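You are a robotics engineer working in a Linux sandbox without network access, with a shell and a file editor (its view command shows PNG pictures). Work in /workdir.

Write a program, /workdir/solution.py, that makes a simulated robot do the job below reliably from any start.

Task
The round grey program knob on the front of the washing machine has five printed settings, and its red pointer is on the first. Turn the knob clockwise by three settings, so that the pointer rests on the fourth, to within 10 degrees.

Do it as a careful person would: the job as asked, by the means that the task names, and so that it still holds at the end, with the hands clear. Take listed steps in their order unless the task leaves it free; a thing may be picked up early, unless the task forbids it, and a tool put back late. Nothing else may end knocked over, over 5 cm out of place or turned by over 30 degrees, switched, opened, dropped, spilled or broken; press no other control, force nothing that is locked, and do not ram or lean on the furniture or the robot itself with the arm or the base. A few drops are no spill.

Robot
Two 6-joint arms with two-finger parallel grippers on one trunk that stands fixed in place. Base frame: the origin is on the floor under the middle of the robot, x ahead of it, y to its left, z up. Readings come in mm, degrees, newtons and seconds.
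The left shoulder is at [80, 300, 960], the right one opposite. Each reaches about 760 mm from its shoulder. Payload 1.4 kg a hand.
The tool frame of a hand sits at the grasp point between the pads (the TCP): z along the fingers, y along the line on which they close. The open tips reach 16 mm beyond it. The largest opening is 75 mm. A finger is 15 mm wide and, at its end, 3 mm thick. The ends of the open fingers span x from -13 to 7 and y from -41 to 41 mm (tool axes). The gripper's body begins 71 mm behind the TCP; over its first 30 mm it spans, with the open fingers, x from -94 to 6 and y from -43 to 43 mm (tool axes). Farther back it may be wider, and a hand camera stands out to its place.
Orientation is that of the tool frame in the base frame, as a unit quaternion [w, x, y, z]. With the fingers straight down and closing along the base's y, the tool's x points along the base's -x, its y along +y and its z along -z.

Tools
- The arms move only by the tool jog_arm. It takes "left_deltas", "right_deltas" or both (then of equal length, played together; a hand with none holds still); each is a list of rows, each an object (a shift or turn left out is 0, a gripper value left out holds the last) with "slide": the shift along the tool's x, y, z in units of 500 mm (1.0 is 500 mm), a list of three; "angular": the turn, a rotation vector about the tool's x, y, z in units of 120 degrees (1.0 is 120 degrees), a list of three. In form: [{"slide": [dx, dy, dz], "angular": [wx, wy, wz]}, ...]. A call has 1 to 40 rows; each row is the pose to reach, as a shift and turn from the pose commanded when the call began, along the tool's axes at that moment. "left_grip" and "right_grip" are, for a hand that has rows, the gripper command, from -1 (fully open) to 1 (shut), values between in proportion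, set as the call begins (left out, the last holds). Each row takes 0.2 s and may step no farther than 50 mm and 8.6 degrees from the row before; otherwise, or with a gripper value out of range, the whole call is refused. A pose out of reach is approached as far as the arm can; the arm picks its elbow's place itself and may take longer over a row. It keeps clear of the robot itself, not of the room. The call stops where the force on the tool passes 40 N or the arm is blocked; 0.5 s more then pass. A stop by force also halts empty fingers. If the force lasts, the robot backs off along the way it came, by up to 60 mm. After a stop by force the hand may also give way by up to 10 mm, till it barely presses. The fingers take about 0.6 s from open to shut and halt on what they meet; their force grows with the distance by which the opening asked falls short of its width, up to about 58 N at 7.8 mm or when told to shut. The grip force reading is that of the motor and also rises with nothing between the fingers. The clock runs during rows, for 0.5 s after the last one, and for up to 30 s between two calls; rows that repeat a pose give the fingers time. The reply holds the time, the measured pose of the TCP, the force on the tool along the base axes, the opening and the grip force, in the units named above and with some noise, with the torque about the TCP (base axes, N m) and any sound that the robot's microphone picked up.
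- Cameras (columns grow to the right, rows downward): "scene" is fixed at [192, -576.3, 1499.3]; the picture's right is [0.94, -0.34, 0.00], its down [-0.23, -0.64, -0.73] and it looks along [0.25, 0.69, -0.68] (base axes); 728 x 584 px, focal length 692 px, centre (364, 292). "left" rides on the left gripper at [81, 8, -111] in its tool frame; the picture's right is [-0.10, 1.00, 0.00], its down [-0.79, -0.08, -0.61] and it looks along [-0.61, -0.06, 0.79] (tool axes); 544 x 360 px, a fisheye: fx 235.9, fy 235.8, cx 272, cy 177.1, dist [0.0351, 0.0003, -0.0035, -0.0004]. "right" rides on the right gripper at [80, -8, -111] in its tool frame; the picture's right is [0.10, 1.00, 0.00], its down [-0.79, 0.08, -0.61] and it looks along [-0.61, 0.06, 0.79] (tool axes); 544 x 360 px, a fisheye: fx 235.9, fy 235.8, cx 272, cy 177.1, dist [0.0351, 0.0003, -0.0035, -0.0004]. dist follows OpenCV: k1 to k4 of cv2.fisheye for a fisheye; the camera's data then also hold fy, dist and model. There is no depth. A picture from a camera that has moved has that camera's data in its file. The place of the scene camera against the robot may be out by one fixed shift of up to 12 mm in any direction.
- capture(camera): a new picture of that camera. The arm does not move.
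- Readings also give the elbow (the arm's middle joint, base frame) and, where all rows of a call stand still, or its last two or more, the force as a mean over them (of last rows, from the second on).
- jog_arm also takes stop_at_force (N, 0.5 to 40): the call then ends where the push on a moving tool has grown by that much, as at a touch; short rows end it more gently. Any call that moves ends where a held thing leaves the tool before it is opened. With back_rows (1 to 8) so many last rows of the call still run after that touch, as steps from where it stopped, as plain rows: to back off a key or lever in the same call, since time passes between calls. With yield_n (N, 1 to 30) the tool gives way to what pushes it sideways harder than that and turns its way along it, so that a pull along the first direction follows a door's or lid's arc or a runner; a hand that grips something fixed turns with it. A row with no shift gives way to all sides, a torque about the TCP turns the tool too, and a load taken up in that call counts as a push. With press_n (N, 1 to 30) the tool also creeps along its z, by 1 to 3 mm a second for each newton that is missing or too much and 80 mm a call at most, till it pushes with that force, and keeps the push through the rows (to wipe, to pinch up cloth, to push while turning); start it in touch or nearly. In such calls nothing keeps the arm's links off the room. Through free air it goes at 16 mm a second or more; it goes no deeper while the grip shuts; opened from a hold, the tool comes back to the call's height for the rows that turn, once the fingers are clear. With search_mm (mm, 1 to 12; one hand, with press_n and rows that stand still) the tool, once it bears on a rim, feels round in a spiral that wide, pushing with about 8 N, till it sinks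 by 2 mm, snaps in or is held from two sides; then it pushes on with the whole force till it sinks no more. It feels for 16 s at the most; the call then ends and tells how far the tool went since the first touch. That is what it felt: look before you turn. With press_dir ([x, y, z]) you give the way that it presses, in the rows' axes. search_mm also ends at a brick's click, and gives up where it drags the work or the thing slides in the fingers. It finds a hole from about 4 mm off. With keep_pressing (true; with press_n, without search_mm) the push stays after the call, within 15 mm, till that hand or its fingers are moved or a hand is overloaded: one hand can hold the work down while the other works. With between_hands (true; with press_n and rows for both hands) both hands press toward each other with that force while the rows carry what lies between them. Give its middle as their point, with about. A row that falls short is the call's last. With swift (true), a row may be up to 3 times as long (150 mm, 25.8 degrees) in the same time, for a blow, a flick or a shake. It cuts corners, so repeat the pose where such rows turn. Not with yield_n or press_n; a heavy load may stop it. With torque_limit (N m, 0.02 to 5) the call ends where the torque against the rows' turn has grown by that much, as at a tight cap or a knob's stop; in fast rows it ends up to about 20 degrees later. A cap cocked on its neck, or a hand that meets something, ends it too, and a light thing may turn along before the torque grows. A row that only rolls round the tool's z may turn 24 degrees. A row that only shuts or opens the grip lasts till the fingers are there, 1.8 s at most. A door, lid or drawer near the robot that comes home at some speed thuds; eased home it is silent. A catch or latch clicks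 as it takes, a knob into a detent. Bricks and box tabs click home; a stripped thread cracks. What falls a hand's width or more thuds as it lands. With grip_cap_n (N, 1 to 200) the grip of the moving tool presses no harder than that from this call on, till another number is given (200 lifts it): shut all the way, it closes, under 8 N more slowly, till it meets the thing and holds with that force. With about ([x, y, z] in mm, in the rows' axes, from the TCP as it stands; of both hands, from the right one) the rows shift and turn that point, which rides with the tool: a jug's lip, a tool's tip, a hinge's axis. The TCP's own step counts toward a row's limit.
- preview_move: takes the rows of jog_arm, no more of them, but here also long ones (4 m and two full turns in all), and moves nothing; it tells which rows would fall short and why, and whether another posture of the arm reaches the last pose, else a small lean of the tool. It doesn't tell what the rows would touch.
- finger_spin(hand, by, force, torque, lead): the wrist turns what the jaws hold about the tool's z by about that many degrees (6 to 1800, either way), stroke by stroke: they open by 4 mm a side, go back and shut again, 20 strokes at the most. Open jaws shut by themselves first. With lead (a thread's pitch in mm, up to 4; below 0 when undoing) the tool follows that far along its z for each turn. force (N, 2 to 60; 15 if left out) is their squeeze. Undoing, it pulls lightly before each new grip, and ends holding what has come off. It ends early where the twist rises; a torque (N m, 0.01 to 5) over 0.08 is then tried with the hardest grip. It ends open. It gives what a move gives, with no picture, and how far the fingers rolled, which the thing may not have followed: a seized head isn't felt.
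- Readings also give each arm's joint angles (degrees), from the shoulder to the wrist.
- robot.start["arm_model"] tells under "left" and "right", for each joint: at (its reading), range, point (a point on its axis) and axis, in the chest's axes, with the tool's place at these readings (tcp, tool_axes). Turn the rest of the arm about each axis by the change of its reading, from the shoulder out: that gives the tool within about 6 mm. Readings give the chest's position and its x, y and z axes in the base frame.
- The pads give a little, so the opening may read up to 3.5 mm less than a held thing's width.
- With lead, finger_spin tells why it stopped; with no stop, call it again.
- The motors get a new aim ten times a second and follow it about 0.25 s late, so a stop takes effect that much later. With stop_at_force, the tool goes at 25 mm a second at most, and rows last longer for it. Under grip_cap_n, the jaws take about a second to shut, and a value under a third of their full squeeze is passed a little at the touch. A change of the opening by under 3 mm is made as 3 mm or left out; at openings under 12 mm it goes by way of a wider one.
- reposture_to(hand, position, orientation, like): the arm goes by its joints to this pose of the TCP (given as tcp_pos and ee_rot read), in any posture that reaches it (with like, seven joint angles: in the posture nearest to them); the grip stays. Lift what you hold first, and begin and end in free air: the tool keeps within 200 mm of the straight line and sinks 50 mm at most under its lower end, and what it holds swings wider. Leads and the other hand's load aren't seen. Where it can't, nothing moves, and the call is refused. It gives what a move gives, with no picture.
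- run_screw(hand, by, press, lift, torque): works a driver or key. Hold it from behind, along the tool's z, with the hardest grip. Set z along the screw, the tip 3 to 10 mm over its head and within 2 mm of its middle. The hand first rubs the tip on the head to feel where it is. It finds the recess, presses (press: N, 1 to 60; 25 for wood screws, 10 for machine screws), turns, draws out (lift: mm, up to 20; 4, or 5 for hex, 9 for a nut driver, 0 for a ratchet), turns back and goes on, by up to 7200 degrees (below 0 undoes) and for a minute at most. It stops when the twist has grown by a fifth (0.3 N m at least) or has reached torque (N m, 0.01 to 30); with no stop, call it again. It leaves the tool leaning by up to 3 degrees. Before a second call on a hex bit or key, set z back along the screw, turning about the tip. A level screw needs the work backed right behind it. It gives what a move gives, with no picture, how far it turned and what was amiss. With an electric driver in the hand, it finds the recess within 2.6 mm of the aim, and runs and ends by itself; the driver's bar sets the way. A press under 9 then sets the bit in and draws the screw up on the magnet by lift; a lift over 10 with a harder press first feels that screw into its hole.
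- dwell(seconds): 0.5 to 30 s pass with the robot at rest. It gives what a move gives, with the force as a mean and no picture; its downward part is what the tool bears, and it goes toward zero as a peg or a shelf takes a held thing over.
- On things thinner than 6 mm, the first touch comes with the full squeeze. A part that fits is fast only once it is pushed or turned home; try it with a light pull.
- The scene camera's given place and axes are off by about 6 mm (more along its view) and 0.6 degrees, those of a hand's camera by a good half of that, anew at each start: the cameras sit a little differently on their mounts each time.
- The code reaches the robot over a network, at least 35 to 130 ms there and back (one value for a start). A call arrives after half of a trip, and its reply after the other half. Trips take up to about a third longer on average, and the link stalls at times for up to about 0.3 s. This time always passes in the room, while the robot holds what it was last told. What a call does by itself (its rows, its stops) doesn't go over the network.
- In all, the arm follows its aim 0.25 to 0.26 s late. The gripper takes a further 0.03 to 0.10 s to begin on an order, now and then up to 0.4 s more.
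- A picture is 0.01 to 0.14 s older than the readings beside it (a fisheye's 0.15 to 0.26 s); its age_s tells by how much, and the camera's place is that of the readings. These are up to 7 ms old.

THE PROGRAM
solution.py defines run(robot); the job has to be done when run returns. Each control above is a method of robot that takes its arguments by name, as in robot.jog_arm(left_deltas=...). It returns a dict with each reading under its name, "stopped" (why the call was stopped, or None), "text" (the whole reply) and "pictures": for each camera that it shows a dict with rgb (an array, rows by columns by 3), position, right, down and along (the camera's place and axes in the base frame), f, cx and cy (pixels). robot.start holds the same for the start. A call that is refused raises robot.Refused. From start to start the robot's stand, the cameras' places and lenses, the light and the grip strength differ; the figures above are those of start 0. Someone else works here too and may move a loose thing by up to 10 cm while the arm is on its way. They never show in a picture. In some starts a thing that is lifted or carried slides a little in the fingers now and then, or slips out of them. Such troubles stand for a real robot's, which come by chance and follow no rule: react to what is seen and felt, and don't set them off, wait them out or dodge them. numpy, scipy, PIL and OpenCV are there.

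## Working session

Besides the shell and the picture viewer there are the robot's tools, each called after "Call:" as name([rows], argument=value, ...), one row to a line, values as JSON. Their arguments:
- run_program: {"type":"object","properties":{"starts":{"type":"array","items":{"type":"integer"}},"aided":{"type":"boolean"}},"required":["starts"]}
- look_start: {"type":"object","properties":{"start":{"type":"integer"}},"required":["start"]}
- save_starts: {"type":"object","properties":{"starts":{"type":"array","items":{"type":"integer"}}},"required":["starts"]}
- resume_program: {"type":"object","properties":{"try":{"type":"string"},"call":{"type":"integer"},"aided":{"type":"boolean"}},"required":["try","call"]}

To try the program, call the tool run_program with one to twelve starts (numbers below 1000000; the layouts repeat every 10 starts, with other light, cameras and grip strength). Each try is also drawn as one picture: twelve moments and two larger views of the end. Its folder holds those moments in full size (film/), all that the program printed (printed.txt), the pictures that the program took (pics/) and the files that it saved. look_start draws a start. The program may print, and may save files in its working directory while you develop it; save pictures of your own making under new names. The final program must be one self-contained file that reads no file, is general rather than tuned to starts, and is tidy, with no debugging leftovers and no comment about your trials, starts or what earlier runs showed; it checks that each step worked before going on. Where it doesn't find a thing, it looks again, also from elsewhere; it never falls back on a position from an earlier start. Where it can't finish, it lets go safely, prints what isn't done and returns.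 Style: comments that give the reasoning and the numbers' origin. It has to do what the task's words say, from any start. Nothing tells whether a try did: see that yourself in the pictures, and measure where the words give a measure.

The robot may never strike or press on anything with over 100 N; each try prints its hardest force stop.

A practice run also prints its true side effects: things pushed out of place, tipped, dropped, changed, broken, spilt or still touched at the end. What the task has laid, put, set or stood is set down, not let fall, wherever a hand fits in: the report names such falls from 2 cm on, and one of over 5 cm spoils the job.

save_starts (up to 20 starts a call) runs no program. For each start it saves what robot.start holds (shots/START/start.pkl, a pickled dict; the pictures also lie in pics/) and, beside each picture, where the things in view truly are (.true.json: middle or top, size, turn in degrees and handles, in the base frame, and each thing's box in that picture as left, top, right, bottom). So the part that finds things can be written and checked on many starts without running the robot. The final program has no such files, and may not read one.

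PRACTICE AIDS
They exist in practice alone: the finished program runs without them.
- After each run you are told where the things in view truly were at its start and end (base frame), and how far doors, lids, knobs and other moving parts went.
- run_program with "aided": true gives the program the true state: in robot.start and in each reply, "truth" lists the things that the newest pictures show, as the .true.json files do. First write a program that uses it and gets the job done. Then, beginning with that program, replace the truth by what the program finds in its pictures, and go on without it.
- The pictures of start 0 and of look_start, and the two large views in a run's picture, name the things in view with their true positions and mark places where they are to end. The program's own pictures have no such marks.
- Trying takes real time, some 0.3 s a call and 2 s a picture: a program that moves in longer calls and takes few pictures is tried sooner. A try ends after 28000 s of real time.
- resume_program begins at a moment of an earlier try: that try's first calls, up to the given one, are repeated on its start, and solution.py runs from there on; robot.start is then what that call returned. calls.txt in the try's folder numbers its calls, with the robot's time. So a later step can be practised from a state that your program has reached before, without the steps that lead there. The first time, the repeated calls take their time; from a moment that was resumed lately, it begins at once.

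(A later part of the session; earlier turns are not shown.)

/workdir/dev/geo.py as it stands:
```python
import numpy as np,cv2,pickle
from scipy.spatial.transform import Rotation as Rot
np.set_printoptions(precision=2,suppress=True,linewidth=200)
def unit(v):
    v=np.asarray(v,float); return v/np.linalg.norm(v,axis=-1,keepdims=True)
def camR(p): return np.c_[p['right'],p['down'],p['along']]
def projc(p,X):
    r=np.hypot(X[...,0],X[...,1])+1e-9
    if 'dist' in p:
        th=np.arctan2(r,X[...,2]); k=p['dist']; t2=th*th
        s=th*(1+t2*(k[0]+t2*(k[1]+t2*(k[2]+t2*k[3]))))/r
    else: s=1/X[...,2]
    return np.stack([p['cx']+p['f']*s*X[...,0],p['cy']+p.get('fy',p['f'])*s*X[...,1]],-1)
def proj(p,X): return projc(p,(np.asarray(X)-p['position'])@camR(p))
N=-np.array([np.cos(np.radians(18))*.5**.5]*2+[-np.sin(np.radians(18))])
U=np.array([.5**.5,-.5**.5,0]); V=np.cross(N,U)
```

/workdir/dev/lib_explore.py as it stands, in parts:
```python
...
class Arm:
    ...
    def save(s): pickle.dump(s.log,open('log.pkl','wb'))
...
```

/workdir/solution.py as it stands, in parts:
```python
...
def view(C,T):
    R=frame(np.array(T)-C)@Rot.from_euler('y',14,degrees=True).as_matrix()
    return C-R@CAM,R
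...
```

View /workdir/dev/b.png

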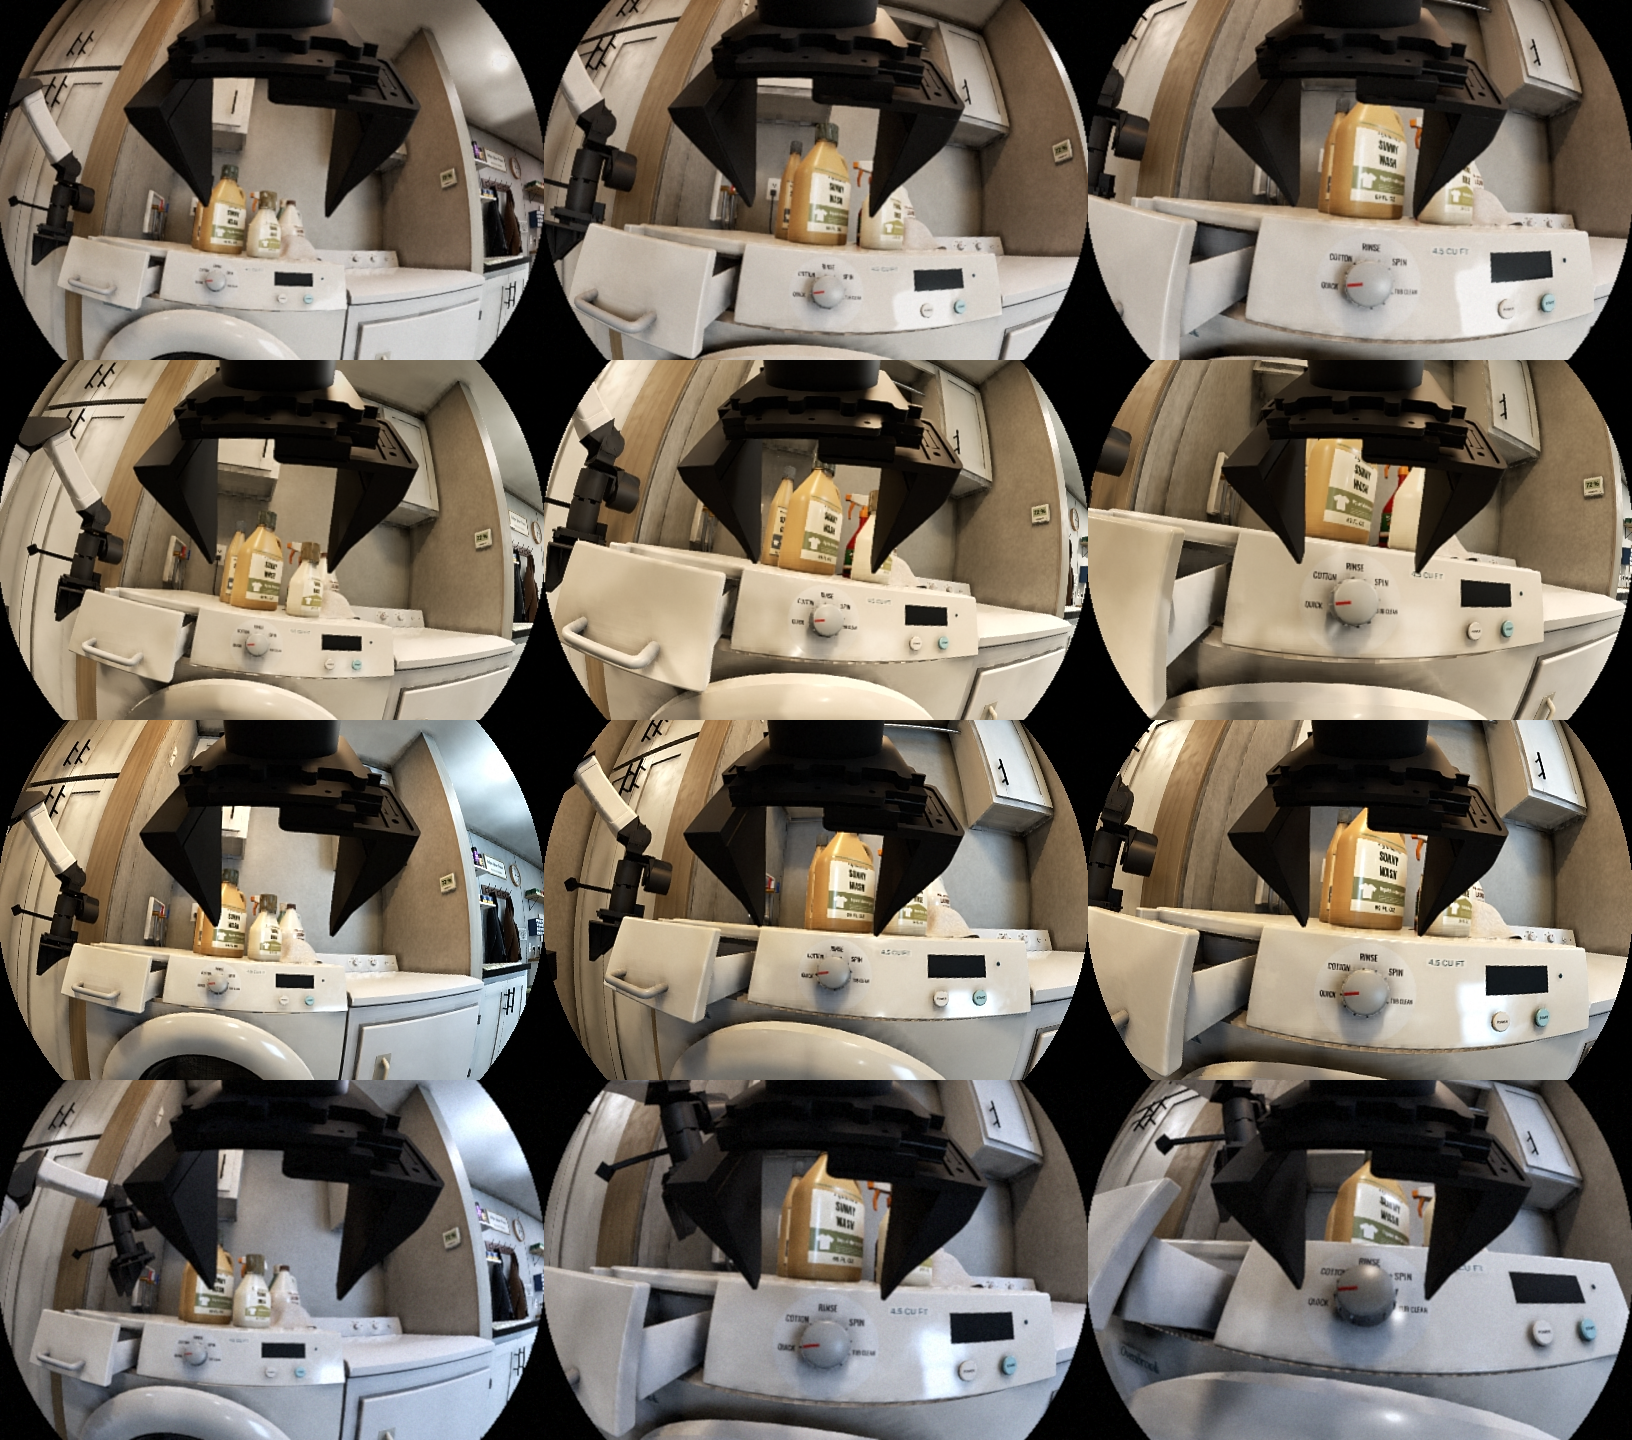

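```bash
cd /workdir/dev; cat > per.py <<'EOF'
import cv2
import numpy as np
from scipy import ndimage, optimize
from scipy.spatial.transform import Rotation

UP = np.array([0.0, 0.0, 1.0])

def unit(v):
    return np.asarray(v, float) / np.linalg.norm(v, axis=-1, keepdims=True)

def turn(rotvec):
    return Rotation.from_rotvec(rotvec, degrees=True).as_matrix()

def level_axes(ahead):
    z = unit(ahead)
    y = unit(np.cross(UP, z))
    return np.column_stack([np.cross(y, z), y, z])

class View:
    def __init__(self, picture):
        self.place = np.array(picture["position"], float)
        self.axes = np.column_stack([picture[k] for k in ("right", "down", "along")])
        self.focal = np.array([picture["f"], picture["fy"]])
        self.middle = np.array([picture["cx"], picture["cy"]]) - 0.5
        self.lens = np.poly1d(np.r_[np.ravel([(k, 0) for k in picture["dist"][::-1]]), 1, 0])
        self.rgb = picture["rgb"].astype(np.float32)
        self.grey = self.rgb.mean(axis=2)
        r, g, b = np.log(cv2.GaussianBlur(self.rgb, (0, 0), 0.7) + 25).transpose(2, 0, 1)
        red = r - g
        self.red = red - ndimage.median_filter(red, 15)
        self.yellow = g-b

    def pixels(self, points):
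        p = (points - self.place) @ self.axes
        off = np.hypot(p[..., 0], p[..., 1]) + 1e-9
        return self.middle + self.focal * p[..., :2] * (self.lens(np.arctan2(off, p[..., 2])) / off)[..., None]

    def rays(self, pixels):
        p = (pixels - self.middle) / self.focal
        off = np.linalg.norm(p, axis=-1, keepdims=True) + 1e-9
        table = np.linspace(0, 1.5, 300)
        angle = np.interp(off, self.lens(table), table)
        return np.concatenate([p / off * np.sin(angle), np.cos(angle)], axis=-1) @ self.axes.T

def red_marks(view):
    labels, count = ndimage.label(view.red > 0.07, np.ones((3, 3)))
    marks = []
    for index, box in enumerate(ndimage.find_objects(labels), 1):
        box = tuple(slice(max(s.start - 5, 0), s.stop + 5) for s in box)
        blob, red = labels[box] == index, view.red[box]
        peak = red[blob].max()
        core = blob & (red > 0.4 * peak)
        if peak < 0.12 or core.sum() < 5:
            continue
        near = ndimage.distance_transform_edt(~core)
        ring = (near > 2) & (near <= 4.5)
        rows, cols = np.nonzero(core)
        rays = view.rays(np.column_stack([cols + box[1].start, rows + box[0].start]))
        ray = np.average(rays, axis=0, weights=red[core])
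        spread, ways = np.linalg.eigh(np.cov(rays.T, aweights=red[core]))
        g=view.grey[box][ring]
        marks.append(dict(ray=unit(ray), way=ways[:, 2], length=np.sqrt(12*spread[2]), width=np.sqrt(12*spread[1]), peak=peak, n=core.sum(),
            grey=np.median(g)/np.percentile(view.grey,90), even=np.subtract(*np.percentile(g,[75,25]))/np.median(g),
            yel=np.median(view.yellow[box][ring])-np.median(view.yellow[view.grey>100]), dy=np.mean(view.yellow[box][core])-np.median(view.yellow[box][ring])))
    return marks
EOF
cat > data.py <<'EOF'
import pickle,json,glob,numpy as np
from geo import N,U,V
def truthO(things):
    p=np.array([x for x in things if 'dial' in x['name']][0]['pivot'])
    c=np.array([[607.3,102.6,907.7],[678.0,102.6,907.7],[642.7,67.2,907.7]])
    return c[np.argmin(np.linalg.norm(c-p,axis=1))]
def logs(pat='../runs/004_start*/log.pkl'):
    for f in sorted(glob.glob(pat)):
        L=pickle.load(open(f,'rb'))
        yield f,truthO(L[0][1]['truth']),{t:(c['pictures']['right'],l) for t,c,l in L}
def starts():
    for d in sorted(glob.glob('../shots/*'),key=lambda s:int(s.split('/')[-1])):
        s=pickle.load(open(d+'/start.pkl','rb'))
        yield d,truthO(json.load(open(d+'/pics/000_scene.true.json'))['things']),s
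def ptr(O,a=-100): return O+23*N+16*(np.sin(np.radians(a))*U+np.cos(np.radians(a))*V)
EOF
cat > t2.py <<'EOF'
from per import *
from data import *
import time
T=[];F=[]
def go(name,p,O):
    v=View(p); ms=red_marks(v); tr=unit(ptr(O)-v.place); D=np.linalg.norm(ptr(O)-v.place)
    e=[np.degrees(np.arccos(min(1,m['ray']@tr))) for m in ms]
    k=np.argmin(e) if e else -1
    for i,m in enumerate(ms):
        row=[m['peak'],m['n'],m['length']*D,m['length']/m['width'],m['grey'],m['even'],m['yel'],m['dy'],e[i]]
        (T if i==k and e[i]<7 else F).append((name,row))
    if k<0 or e[k]>7: print('miss',name)
for d,O,s in starts(): go(d,s['pictures']['right'],O)
for f,O,L in logs():
    for t,(p,l) in L.items():
        if t!='start': go(f[8:18]+t,p,O)
np.set_printoptions(precision=2,suppress=True,linewidth=200)
print('peak n len elong grey even yel dy err')
for nm,S in (('start',[r for n,r in T if 'shots' in n]),('search',[r for n,r in T if n[10:11]=='s' and 'shots' not in n]),('a',[r for n,r in T if n[10:11]=='a']),('b',[r for n,r in T if n[10:11]=='b']),('p',[r for n,r in T if n[10:11]=='p']),('false',[r for n,r in F])):
    print(nm,len(S)); print(np.percentile(np.array(S),[0,50,100],axis=0))
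Fa=np.array([r for n,r in F])
ok=(Fa[:,3]>1.5)&(Fa[:,4]>.3)&(Fa[:,5]<.5)&(abs(Fa[:,6])<.25)
print(ok.sum()); 
for (n,r),o in list(zip(F,ok)):
    if o and r[5]<.3: print(n,np.array(r))
EOF
time python3 t2.py | head -70
```

```text
miss 004_start2b0_20
miss 004_start2b0_0
peak n len elong grey even yel dy err
start 20
[[ 0.21 20.   12.94  2.24  0.6   0.14 -0.   -0.01  0.52]
 [ 0.27 25.   13.82  2.69  0.76  0.25  0.03  0.01  1.42]
 [ 0.43 30.   15.24  3.14  0.89  0.32  0.07  0.03  3.51]]
search 12
[[ 0.24 18.   12.31  1.83  0.59  0.22 -0.03 -0.    0.46]
 [ 0.28 21.5  13.24  2.38  0.74  0.25 -0.01  0.01  1.53]
 [ 0.36 26.   14.98  2.6   0.78  0.32  0.02  0.02  4.32]]
a 24
[[ 0.38 25.   11.25  2.96  0.56  0.17 -0.05 -0.01  0.03]
 [ 0.52 32.   13.06  3.41  0.68  0.28 -0.02  0.01  2.08]
 [ 0.65 39.   14.37  3.81  0.8   0.39  0.02  0.03  4.72]]
b 22
[[ 0.6  40.   11.6   3.7   0.49  0.12 -0.04 -0.01  0.11]
 [ 0.78 47.5  13.06  4.41  0.59  0.2  -0.02  0.01  2.24]
 [ 1.   56.   14.22  5.43  0.75  0.37  0.01  0.04  6.77]]
p 18
[[ 0.8  53.   12.7   5.21  0.38  0.11 -0.02 -0.    0.55]
 [ 0.89 63.   13.18  5.63  0.57  0.19  0.03  0.01  2.83]
 [ 1.11 76.   14.34  6.24  0.74  0.29  0.14  0.05  6.78]]
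false 879
[[  0.12   5.     1.91   1.02   0.     0.04  -0.34  -0.33   7.1 ]
 [  0.17  32.    10.92   2.17   0.52   0.78   0.05   0.16  34.12]
 [  1.25 254.    86.29  27.92   1.24    nan   0.31   0.52 106.22]]
226
../shots/1 [ 0.12 29.   17.29  2.52  0.53  0.24  0.01  0.13 85.56]
../shots/2 [ 0.17 19.   12.34  2.8   0.77  0.19 -0.04  0.21 85.29]
../shots/12 [ 0.18 13.   10.2   2.72  0.8   0.2  -0.03  0.2  85.48]
../shots/14 [ 0.16 16.   12.14  2.49  0.78  0.2  -0.07  0.17 83.4 ]
004_start1s0 [ 0.26 44.   27.62  3.52  0.62  0.3   0.1   0.2  19.84]
004_start1s0 [ 0.23 24.   17.63  2.48  0.84  0.05  0.01  0.11 26.1 ]
004_start1s1 [ 0.23 37.   18.33  2.03  0.79  0.29  0.1   0.17 20.86]
004_start1s1 [ 0.3  62.   42.58  3.85  0.78  0.07  0.01  0.19 21.26]
004_start1s1 [ 0.23 33.   15.91  1.83  0.83  0.23 -0.01  0.1  25.08]
004_start1s1 [ 0.13 35.   16.11  1.62  0.54  0.28  0.01  0.22 24.28]
004_start1a0_0 [ 0.28 26.   16.64  5.2   0.66  0.23  0.11  0.09 14.57]
004_start1a0_0 [ 0.37 16.    7.51  2.16  0.76  0.11  0.15  0.03 20.58]
004_start1a0_0 [ 0.41 86.   33.33  3.64  0.79  0.06  0.02  0.31 29.63]
004_start1a12_0 [ 0.23 98.   33.97  8.71  0.86  0.23 -0.    0.11 56.08]
004_start1a12_0 [ 0.2  58.   17.14  2.59  0.72  0.26  0.11  0.23 12.41]
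004_start1a12_0 [  1.08 160.    52.06   7.84   0.77   0.21   0.19  -0.03  22.38]
004_start1a12_0 [ 0.42 70.   28.99  3.21  0.8   0.09  0.02  0.32 29.02]
004_start1a0_14 [ 0.19 72.   15.99  2.04  0.65  0.21  0.17  0.24 18.14]
004_start1a0_14 [ 0.43 68.   23.86  4.69  0.81  0.04  0.    0.28 35.13]
004_start1b-18_0 [ 0.24 76.   12.45  2.25  0.79  0.09  0.01  0.1  51.07]
004_start1b0_20 [ 0.34 56.   12.    2.53  0.78  0.09  0.02  0.1  53.2 ]
004_start1p-25 [ 0.21 34.    5.13  1.68  0.75  0.28  0.03  0.07 44.08]
004_start1p-25 [ 0.44 88.   12.68  2.98  0.79  0.2   0.06  0.44 35.89]
004_start1p-25 [ 0.14 60.   30.8  16.62  0.81  0.2   0.11  0.07 53.07]
004_start1p25 [  0.51 149.    20.87   1.53   0.75   0.17   0.06   0.41  26.36]
004_start2s0 [ 0.52 38.   25.3   4.32  0.33  0.3   0.09  0.11 23.27]
004_start2s0 [ 0.35 54.   45.05  4.32  0.66  0.09  0.08  0.29 26.8 ]
004_start2s0 [ 0.24 34.   17.86  2.32  0.71  0.09  0.03  0.12 32.17]
004_start2s0 [ 0.22 38.   22.57  3.42  0.71  0.23  0.18  0.21 27.01]
004_start2s0 [ 0.16 63.   37.53  5.2   0.92  0.25 -0.08  0.14 79.29]
004_start2s0 [ 0.13 13.   10.97  2.66  0.84  0.1  -0.08 -0.17 74.98]
004_start2s1 [ 0.38 67.   41.33  3.9   0.68  0.04  0.06  0.25 28.23]
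004_start2s1 [ 0.18 23.   15.89  3.13  0.75  0.22  0.2   0.16 29.46]
004_start2s1 [ 0.15 62.   34.71  5.35  0.92  0.28 -0.08  0.13 71.33]
004_start2a0_0 [ 0.44 91.   34.24  3.68  0.66  0.04  0.05  0.35 34.12]
004_start2a0_0 [ 0.14 25.   14.21  4.55  0.73  0.19  0.2   0.15 35.86]
004_start2a12_0 [  0.23 148.    36.62   6.85   0.84   0.28  -0.09   0.16  57.63]
004_start2a12_0 [ 0.43 87.   33.51  3.81  0.68  0.05  0.03  0.35 32.93]
004_start2b-18_0 [ 0.21 87.   12.82  2.23  0.68  0.13  0.03  0.1  55.2 ]
004_start2b0_20 [ 0.87 54.   13.    4.11  0.74  0.16 -0.    0.03  7.26]
004_start2b0_20 [ 0.22 70.    9.78  1.84  0.65  0.17  0.02  0.1  59.83]
004_start2b0_0 [ 0.9  43.   13.17  5.02  0.68  0.19  0.01  0.05  7.1 ]/workdir/dev/per.py:63: RuntimeWarning: divide by zero encountered in scalar divide
  grey=np.median(g)/np.percentile(view.grey,90), even=np.subtract(*np.percentile(g,[75,25]))/np.median(g),
numpy/lib/_function_base_impl.py:4671: RuntimeWarning: invalid value encountered in subtract
  diff_b_a = subtract(b, a)

real	0m58.009s
user	0m56.629s
sys	0m0.336s
```

```bash
cd /workdir/dev; python3 - <<'EOF'
s=open('per.py').read()
a=s.index('        self.rgb = picture'); b=s.index('    def pixels')
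s=s[:a]+'''        rgb = picture["rgb"].astype(np.float32)
        self.rgb=rgb
        self.grey = rgb.mean(axis=2)
        r, g, b = np.log(cv2.GaussianBlur(rgb, (0, 0), 0.7) + 25).transpose(2, 0, 1)
        self.red, self.yellow = (c - local_median(c) for c in (r - g, g - b))
        soft = cv2.GaussianBlur(self.grey, (0, 0), 0.6) + 10
        self.ink = 1 - soft / cv2.morphologyEx(soft, cv2.MORPH_CLOSE, np.ones((7, 7)))
        self.ink[ndimage.binary_dilation(self.red > 0.12, iterations=2)] = 0

    def sample(self, image, points):
        at = self.pixels(points).astype(np.float32)
        return cv2.remap(image, at[..., 0], at[..., 1], cv2.INTER_LINEAR)

'''+s[b:]
s=s.replace('class View:','''def local_median(channel):
    levels = np.clip(channel * 100 + 128.5, 0, 255).astype(np.uint8)
    return (cv2.medianBlur(levels, 15).astype(np.float32) - 128) / 100

class View:''')
s=s[:s.index('def red_marks')]+'''
def red_marks(view):
    labels, _ = ndimage.label(view.red > 0.07, np.ones((3, 3)))
    lit = np.percentile(view.grey, 90)
    marks = []
    for index, box in enumerate(ndimage.find_objects(labels), 1):
        box = tuple(slice(max(s.start - 5, 0), s.stop + 5) for s in box)
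        blob, red = labels[box] == index, view.red[box]
        peak = red[blob].max()
        core = blob & (red > 0.4 * peak)
        if peak < 0.12 or core.sum() < 5:
            continue
        away = ndimage.distance_transform_edt(~core)
        low, mid, high = np.percentile(view.grey[box][(away > 2) & (away <= 4.5)], [25, 50, 75])
        if abs(view.yellow[box][core].mean()) > 0.2 * peak or mid < 0.15 * lit or high - low > 0.6 * mid:
            continue
        rows, cols = np.nonzero(core)
        rays = view.rays(np.column_stack([cols + box[1].start, rows + box[0].start]))
        ray = np.average(rays, axis=0, weights=red[core])
        spread, ways = np.linalg.eigh(np.cov(rays.T, aweights=red[core]))
        if spread[2] > 2 * spread[1]:
            marks.append(dict(ray=unit(ray), way=ways[:, 2], length=np.sqrt(12*spread[2])))
    return marks

def crossing(places, rays):
    across = [np.eye(3) - np.outer(r, r) for r in rays]
    return np.linalg.solve(sum(across), sum(a @ p for a, p in zip(across, places)))

def plane_grid(middle, axes, half, step):
    t = np.arange(-half, half + step / 2, step)
    return middle + t[:, None, None] * axes[:, 0] + t[None, :, None] * axes[:, 1]

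def aim(view, ray, point):
    view.axes = Rotation.from_rotvec(np.cross(ray, unit(point - view.place))).as_matrix() @ view.axes

def find_panel(views, point, ahead):
    base = level_axes(ahead)
    def plane(p):
        axes = level_axes(base @ turn([p[0], p[1], 0])[:, 2])
        return point + p[2] * axes[:, 2], axes
    def mismatch(p, inks, step):
        grid = plane_grid(*plane(p), 66, step)
        maps = np.array([v.sample(ink, grid).ravel() for v, ink in zip(views, inks)])
        disc = np.linalg.norm(grid - plane(p)[0], axis=2).ravel() < 66
        return -np.corrcoef(maps[:, disc])[np.triu_indices(len(views), 1)].mean()
    inks = [cv2.GaussianBlur(v.ink, (0, 0), 1.5) for v in views]
    best = min(((a, b, h) for a in range(-48, 49, 12) for b in range(-36, 37, 12) for h in range(8, 45, 4)), key=lambda p: mismatch(p, inks, 3))
    inks = [cv2.GaussianBlur(v.ink, (0, 0), 0.7) for v in views]
    fit = optimize.minimize(mismatch, best, (inks, 1.2), method="Nelder-Mead", options=dict(initial_simplex=best + np.vstack([np.zeros(3), np.diag([6, 6, 2])]), xatol=0.05, fatol=1e-4))
    return (*plane(fit.x), fit.x[2], -fit.fun)
'''
open('per.py','w').write(s)
EOF
cat > t3.py <<'EOF'
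from per import *
from data import *
from PIL import Image
import time
np.set_printoptions(precision=2,suppress=True,linewidth=200)
rows=[]
for f,O,L in logs():
    row=[]
    for tags in (('a0_0','a12_0','a-12_0'),('b0_0','b18_0','b-18_0')):
        vs=[View(L[t][0]) for t in tags]
        ms=[red_marks(v) for v in vs]
        m=[max(x,key=lambda k:k['ray']@unit(ptr(O)-v.place)) for x,v in zip(ms,vs)]
        P=crossing([v.place for v in vs],[k['ray'] for k in m])
        res=[np.degrees(np.arccos(k['ray']@unit(P-v.place))) for k,v in zip(m,vs)]
        for k,v in zip(m,vs): aim(v,k['ray'],P)
        t=time.time()
        mid,axes,h,sc=find_panel(vs,P,P-vs[0].place)
        print(f[8:18],tags[0],[len(x) for x in ms],P-ptr(O),np.array(res),'h %.1f sc %.2f'%(h,sc),np.degrees([axes[:,2]@U,axes[:,2]@V]),'%.1fs'%(time.time()-t))
        g=plane_grid(mid,axes*[1,-1,1],70,.7)
        maps=[v.sample(v.ink,g) for v in vs]
        row+= [np.clip(np.dstack(maps)*700,0,255).astype(np.uint8),np.clip(np.dstack([np.median(maps,0)]*3)*700,0,255).astype(np.uint8),vs[0].sample(vs[0].rgb,g).astype(np.uint8)]
    rows.append(np.hstack(row))
Image.fromarray(np.vstack(rows)).save('b.png')
EOF
python3 t3.py
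```

```text
004_start1 a0_0 [3, 2, 1] [-0.5  -2.11 -2.76] [0.2  0.31 0.19] h 10.8 sc 0.81 [ -5.66 -12.86] 0.6s
004_start1 b0_0 [1, 4, 2] [-5.11 -6.96 -0.71] [1.33 0.84 1.73] h 14.1 sc 0.68 [ -1.24 -10.15] 0.7s
004_start2 a0_0 [1, 2, 2] [ 7.83 11.77 23.74] [0.3  0.17 0.13] h 12.8 sc 0.81 [-2.97 -3.86] 0.7s
004_start2 b0_0 [1, 2, 2] [-1.14  6.86 21.94] [1.54 0.86 0.69] h 13.5 sc 0.75 [ 2.79 -7.8 ] 0.7s
004_start3 a0_0 [1, 3, 2] [-3.58 -2.98 -2.05] [0.31 0.44 0.57] h 16.3 sc 0.83 [-5.83 -4.92] 0.6s
004_start3 b0_0 [2, 5, 1] [-1.91 -6.77  2.64] [0.43 0.25 0.19] h 15.3 sc 0.81 [-1.93 -8.28] 0.6s
004_start4 a0_0 [3, 3, 1] [ 8.02 10.94 23.65] [0.27 0.22 0.08] h 14.6 sc 0.80 [-2.02 -3.42] 0.6s
004_start4 b0_0 [1, 2, 1] [-1.84  0.16 22.84] [0.74 0.64 0.7 ] h 13.4 sc 0.71 [ 2.79 -5.7 ] 0.7s
004_start5 a0_0 [3, 4, 1] [ 0.03  4.   -7.83] [0.28 0.35 0.42] h 12.3 sc 0.83 [ -6.01 -12.19] 0.6s
004_start5 b0_0 [1, 3, 2] [-3.09 -2.29 -3.33] [0.6  0.33 0.32] h 17.3 sc 0.78 [-3.14 -6.9 ] 0.7s
004_start6 a0_0 [1, 2, 1] [13.86  8.25 13.01] [0.28 0.48 0.53] h 14.7 sc 0.80 [ 0.52 -3.73] 0.6s
004_start6 b0_0 [1, 2, 2] [7.95 7.51 6.82] [1.09 1.21 0.19] h 14.0 sc 0.70 [-0.29 -5.32] 0.7s
```

View /workdir/dev/b.png

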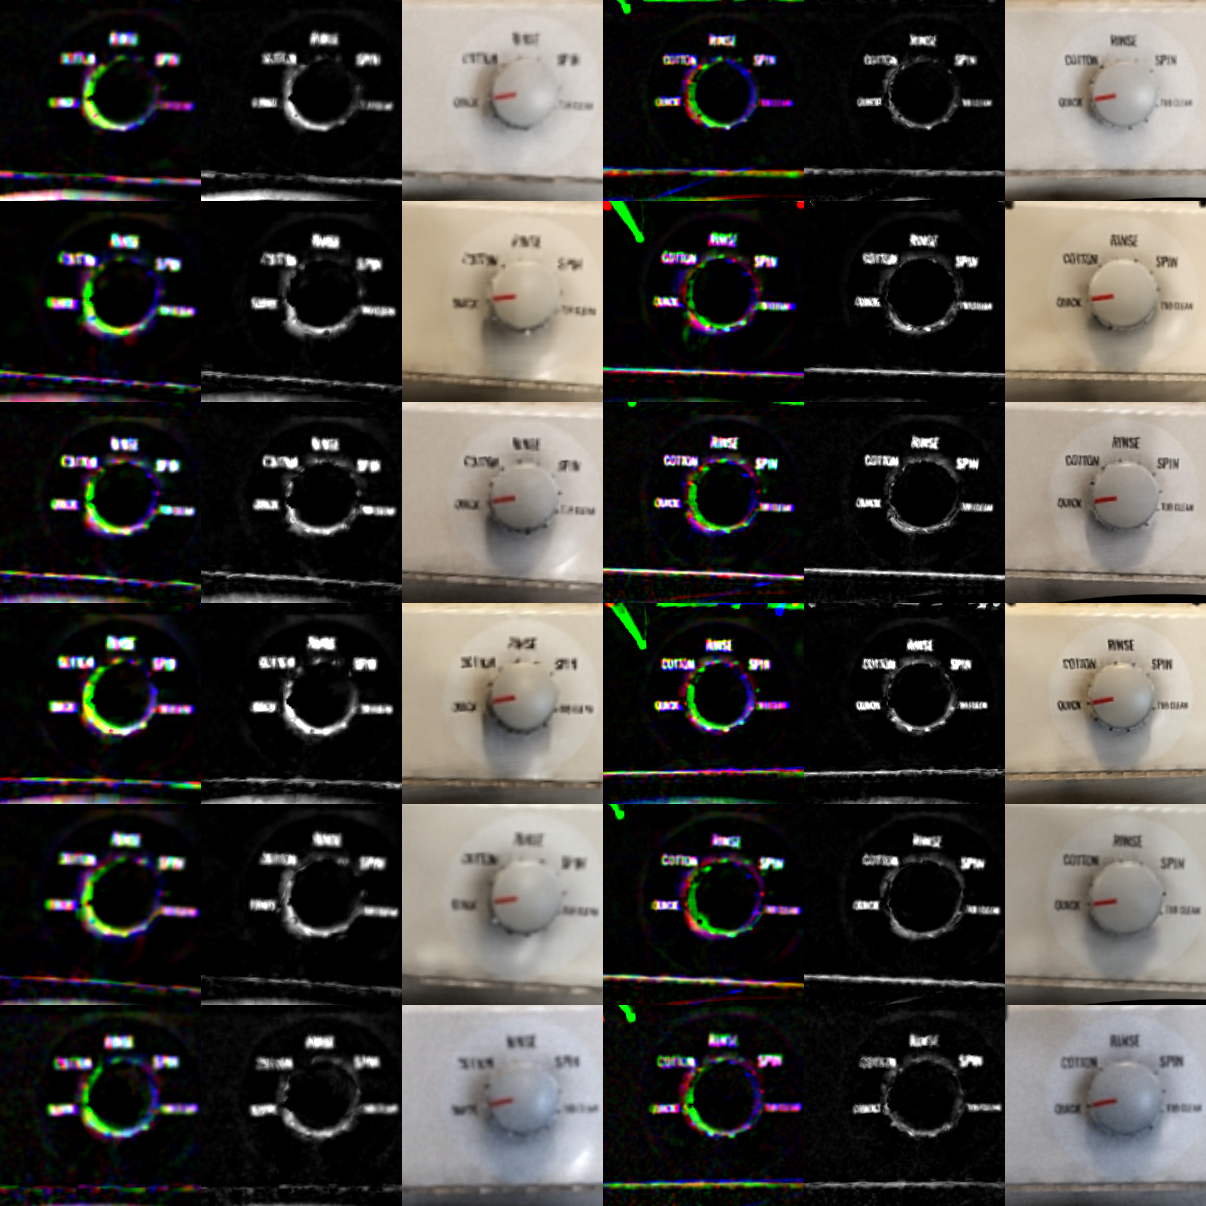

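```bash
cd /workdir/dev; cat >> per.py <<'EOF'

SETTINGS = 5
GRAIN = 0.5

def heading(angle):
    a = np.radians(angle)
    return np.stack([np.cos(a), np.sin(a), np.zeros_like(a)], axis=-1)

def on_plane(view, rays, point, normal):
    return view.place + rays * ((point - view.place) @ normal / (rays @ normal))[..., None]

def find_ring(ink, step, way):
    """ink: map centred on pointer's foot."""
    soft = cv2.GaussianBlur(ink, (0, 0), 2.5 / step)
    along = np.degrees(np.arctan2(way[1], way[0]))
    first, reach, aside, radius, pitch = (g.ravel() for g in np.meshgrid(
        along + np.array([-6, 0, 6, 174, 180, 186]), np.arange(6, 27, 2), np.arange(-4, 5, 2),
        np.arange(26, 58, 2), np.arange(24, 73, 2.0), indexing="ij"))
    middle = -reach[:, None] * heading(first) + aside[:, None] * heading(first + 90)
    spots = middle + radius[:, None] * heading(first + pitch * np.arange(-0.5, SETTINGS, 0.5)[:, None])
    seen = ndimage.map_coordinates(soft, np.moveaxis(spots[..., :2], -1, 0) / step + len(ink) // 2, order=1)
    contrast = np.maximum(seen[1::2] - np.maximum(seen[:-1:2], seen[2::2]), 0)
    score = np.exp(np.log(contrast + 0.003).mean(axis=0))
    k = score.argmax()
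    return score[k], middle[k], first[k], reach[k], radius[k], pitch[k]

class Dial:
    def __init__(self, views, marks):
        point = crossing([v.place for v in views], [m['ray'] for m in marks])
        for v, m in zip(views, marks):
            aim(v, m['ray'], point)
        foot, self.axes, self.height, agreement = find_panel(views, point, point - views[0].place)
        grid = plane_grid(foot, self.axes, 80, 1.0)
        ink = np.median([v.sample(v.ink, grid) for v in views], axis=0)
        ends = on_plane(views[0], marks[0]['ray'] + np.outer([-.5, .5], marks[0]['way'] * marks[0]['length']), point, self.axes[:, 2])
        bar = (ends[1] - ends[0]) @ self.axes
        self.score, middle, self.first, self.reach, self.radius, self.pitch = find_ring(ink, 1.0, bar)
        self.agreement=agreement
        self.bar = np.linalg.norm(bar)
        self.origin = foot + self.axes @ middle
        self.labels = self.ideal()
        self.pointer = [self.first]
        self.bias = np.zeros(3)
        self.views = []
        for v, m in zip(views, marks):
            v.mark, v.phase = m, 0
            self.views.append(v)

    def ideal(self):
        return self.radius * heading(self.first + self.pitch * np.arange(SETTINGS))

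    def world(self, points):
        return self.origin + points @ self.axes.T

    def pointer_at(self, angle, out=0):
        return self.world((self.reach + out) * heading(angle) - [0, 0, self.height])

    def patch(self, view, k, margin=0):
        half = round(0.9 * self.radius * np.sin(np.radians(self.pitch / 2)))
        spots = plane_grid(self.labels[k], np.eye(3), half + margin, GRAIN)
        eye = (view.place - self.origin) @ self.axes
        lean = (eye - spots)[..., :2] * self.height / -eye[2]
        part = np.clip(-(spots[..., :2] * lean).sum(-1) / ((lean * lean).sum(-1) + 1e-9), 0, 1)
        clear = np.linalg.norm(spots[..., :2] + part[..., None] * lean, axis=-1) > self.reach + self.bar / 2 + 2 + np.linalg.norm(eye) / view.focal[0] *1.5
        clear &= np.linalg.norm(spots - self.labels[k], axis=-1) < half
        return view.sample(view.ink, self.world(spots)), clear

    def learn(self, views):
        self.prints = []
        for k in range(SETTINGS):
            for recentre in (True, True, False):
                inks, clear = map(np.array, zip(*(self.patch(v, k) for v in views)))
                ink = np.ma.median(np.ma.array(inks, mask=~clear), axis=0).filled(0).astype(np.float32)
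                if recentre:
                    soft = cv2.GaussianBlur(ink, (0, 0), 1.5 / GRAIN)
                    self.labels[k, :2] += (np.array(ndimage.center_of_mass(soft > 0.4 * soft.max())) - len(ink) // 2) * GRAIN
            self.prints.append((ink, clear.any(axis=0)))

    def match(self, view):
        view.labels = {}
        view.dbg=[]
        for k, (ink, known) in enumerate(self.prints):
            clear = self.patch(view, k)[1] & known
            if (ink * clear).sum() < 0.5 * ink.sum():
                continue
            fit = np.nan_to_num(cv2.matchTemplate(self.patch(view, k, 5)[0], ink, cv2.TM_CCOEFF_NORMED, mask=clear.astype(np.float32)), posinf=0, neginf=0)
            i, j = np.unravel_index(fit.argmax(), fit.shape)
            view.dbg.append(fit[i,j])
            if fit[i, j] < 0.6 or not (0 < i < len(fit) - 1 and 0 < j < len(fit) - 1):
                continue
            top = [n + (a - c) / (2 * (a - 2 * b + c)) for n, (a, b, c) in ((i, fit[i - 1:i + 2, j]), (j, fit[i, j - 1:j + 2]))]
            shift = np.r_[(np.array(top) - len(fit) // 2) * GRAIN, 0]
            view.labels[k] = view.pixels(self.world(self.labels[k] + shift))

    def add(self, view, expected):
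        last = self.views[-1]
        view.axes = view.axes @ last.read_axes.T @ last.axes
        view.place = view.place + last.place - last.read_place
        face = self.world(np.array([0, 0, -self.height]))
        marks=red_marks(view)
        m = max(marks, key=lambda m: m['ray'] @ unit(face - view.place))
        ends = on_plane(view, m['ray'] + np.outer([-.5, .5], m['way'] * m['length']), face, self.axes[:, 2])
        bar = (ends[1] - ends[0]) @ self.axes
        angle = expected + (np.degrees(np.arctan2(bar[1], bar[0])) - expected + 90) % 180 - 90
        view.own=angle
        aim(view, m['ray'], self.pointer_at(angle))
        view.mark, view.phase = m, len(self.pointer) - 1
        self.views.append(view)

    def adjust(self):
        views = self.views
        start = self.axes.copy()
        seen = np.array([[v.labels.get(k, (np.nan, np.nan)) for k in range(SETTINGS)] + [v.mark['pixel']] for v in views])
        found = ~np.isnan(seen[..., 0])
        ways = np.array([v.mark['pway'] for v in views])
        read_axes = np.array([v.read_axes for v in views]); read_place = np.array([v.read_place for v in views])
        phases = [v.phase for v in views]
        def misfit(x):
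            self.origin, tilt, self.bias, shape, labels, self.pointer, poses = np.split(x, np.cumsum([3, 2, 3, 5, 2 * SETTINGS, len(self.pointer)]))
            self.axes = level_axes(start @ turn([*tilt, 0])[:, 2])
            self.first, self.pitch, self.radius, self.reach, self.height = shape
            self.labels = np.column_stack([labels.reshape(-1, 2), np.zeros(SETTINGS)])
            poses = poses.reshape(-1, 6)
            axes = read_axes @ turn(poses[:, :3]); places = read_place + poses[:, 3:]
            for v, a, p in zip(views, axes, places):
                v.axes, v.place = a, p
            angles = self.pointer[phases]
            points = np.concatenate([np.broadcast_to(self.world(self.labels), (len(views), SETTINGS, 3)), self.pointer_at(angles)[:, None], self.pointer_at(angles, 1)[:, None]], axis=1)
            at = views[0].lens_pixels((points - places[:, None]) @ axes)
            way = unit(at[:, -1] - at[:, -2])
            return np.concatenate([((at[:, :-1] - seen)[found] / SPX).ravel(),
                                   np.degrees(way[:, 0] * ways[:, 1] - way[:, 1] * ways[:, 0]) / 1.5,
                                   ((self.labels - self.ideal())[:, :2] / 0.6).ravel(),
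                                   ((poses[:, :3] - self.bias) / SROT).ravel(), poses[:, 3:].ravel() / SPOS, self.bias / 4])
        x = np.concatenate([self.origin, [0, 0], self.bias, [self.first, self.pitch, self.radius, self.reach, self.height], self.labels[:, :2].ravel(), self.pointer]
                           + [np.r_[Rotation.from_matrix(v.read_axes.T @ v.axes).as_rotvec(degrees=True), v.place - v.read_place] for v in views])
        fit = optimize.least_squares(misfit, x, loss="soft_l1", f_scale=1.5, max_nfev=40, ftol=1e-4)
        r=misfit(fit.x)
        self.rms=np.sqrt(np.mean(r[:2*found.sum()]**2))*SPX
        self.pointer=list(self.pointer)
SPX=.2;SROT=.8;SPOS=2.
EOF
python3 - <<'EOF'
s=open('per.py').read()
s=s.replace('''        self.focal =''','''        self.read_place, self.read_axes = self.place, self.axes
        self.focal =''')
s=s.replace('''        p = (points - self.place) @ self.axes
''','''        return self.lens_pixels((points - self.place) @ self.axes)

    def lens_pixels(self, p):
''')
s=s.replace('''            marks.append(dict(ray=unit(ray), way=ways[:, 2], length=np.sqrt(12*spread[2])))''','''            px=view.pixels(view.place+ray)
            marks.append(dict(ray=unit(ray), way=ways[:, 2], length=np.sqrt(12*spread[2]),pixel=px,pway=unit(view.pixels(view.place+ray+1e-3*ways[:,2])-px)))''')
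s=s.replace('''        self.axes = np.column_stack([picture[k] for k in ("right", "down", "along")])''','''        self.axes = Rotation.from_matrix(np.column_stack([picture[k] for k in ("right", "down", "along")])).as_matrix()''')
open('per.py','w').write(s)
EOF
cat > t4.py <<'EOF'
from per import *
from data import *
from PIL import Image
import time
np.set_printoptions(precision=1,suppress=True,linewidth=200)
rows=[]
def rep(t,d): print('  ',t,'R %.1f pitch %.1f first %.1f ptr %.1f reach %.1f h %.1f rms %.2f'%(d.radius,d.pitch,d.first,d.pointer[-1]-d.first,d.reach,d.height,getattr(d,'rms',0)),'n',np.degrees([d.axes[:,2]@U,d.axes[:,2]@V]),'o',d.origin-O,'bias',d.bias,[len(getattr(v,'labels',[])) for v in d.views])
for f,O,L in logs():
    t0=time.time()
    vs=[View(L[t][0]) for t in ('a0_0','a12_0','a-12_0')]
    m=[max(red_marks(v),key=lambda k:k['ray']@unit(ptr(O)-v.place)) for v in vs]
    d=Dial(vs,m); print(f,'%.2f %.3f'%(d.agreement,d.score)); rep('rough',d)
    for i in range(2):
        d.learn(vs); [d.match(v) for v in d.views]; d.adjust()
    rep('far',d)
    vs=[View(L[t][0]) for t in ('b-18_0','b18_0','b0_0')]
    for v in vs: d.add(v,d.first); d.match(v)
    d.adjust()
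    for i in range(2):
        d.learn(vs); [d.match(v) for v in d.views]; d.adjust()
    rep('near',d)
    for t in ('p-25','p0','p25'):
        v=View(L[t][0]); d.add(v,d.first); d.match(v); d.adjust()
    rep('pre',d); print('   t %.1f'%(time.time()-t0),'own',np.array([v.own-d.first for v in d.views[3:]]))
    print('   rot',np.array([Rotation.from_matrix(v.read_axes.T @ v.axes).as_rotvec(degrees=True)-d.bias for v in d.views]).std(0),'pos',np.array([v.place-v.read_place for v in d.views]).std(0))
    rows.append(np.hstack([cv2.resize(np.clip(p*600+k*30,0,255).astype(np.uint8)[:,::-1],(150,150)) for p,k in d.prints]))
Image.fromarray(np.vstack(rows)).save('b.png')
EOF
python3 t4.py
```

```text
../runs/004_start1/log.pkl 0.81 0.206
   rough R 40.0 pitch 50.0 first 81.3 ptr 0.0 reach 14.0 h 10.7 rms 0.00 n [ -5.6 -13. ] o [-10.1  -6.7  -0.3] bias [0. 0. 0.] [0, 0, 0]
   far R 40.6 pitch 48.7 first 80.4 ptr -3.0 reach 13.4 h 18.2 rms 0.15 n [ 3.3 -5.6] o [ 10.9 -11.4  -6.6] bias [ 0.5 -2.1 -1.6] [5, 5, 5]
   near R 39.3 pitch 49.1 first 82.4 ptr -1.9 reach 13.0 h 19.6 rms 0.12 n [ 1.  -3.1] o [-1.4 -5.9 -5. ] bias [ 0.4 -1.3  0.6] [5, 5, 5, 5, 5, 5]
   pre R 39.8 pitch 49.4 first 81.6 ptr -1.4 reach 13.2 h 21.4 rms 0.12 n [ 0.8 -1.4] o [ 3.4 -0.2 -2.6] bias [-0.2 -1.   0.5] [5, 5, 5, 5, 5, 5, 5, 4, 5]
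   t 2.6 own [-1.9 -4.  -4.  -1.2 -2.  -1.8]
   rot [0.4 0.5 0.5] pos [0.9 0.9 1.2]
../runs/004_start2/log.pkl 0.80 0.250
   rough R 40.0 pitch 48.0 first 88.1 ptr 0.0 reach 18.0 h 13.1 rms 0.00 n [-2.7 -3.9] o [ 2.2  3.9 23.9] bias [0. 0. 0.] [0, 0, 0]
   far R 40.7 pitch 49.0 first 82.2 ptr -1.6 reach 14.0 h 20.7 rms 0.14 n [2.  3.4] o [10.8  9.5 40.4] bias [-2.4 -0.2 -2.8] [5, 5, 5]Traceback (most recent call last):
  File "/workdir/dev/t4.py", line 17, in <module>
    for v in vs: d.add(v,d.first); d.match(v)
                                   ~~~~~~~^^^
  File "/workdir/dev/per.py", line 191, in match
    clear = self.patch(view, k)[1] & known
            ~~~~~~~~~~~~~~~~~~~~~~~^~~~~~~
ValueError: operands could not be broadcast together with shapes (61,61) (65,65) 
```

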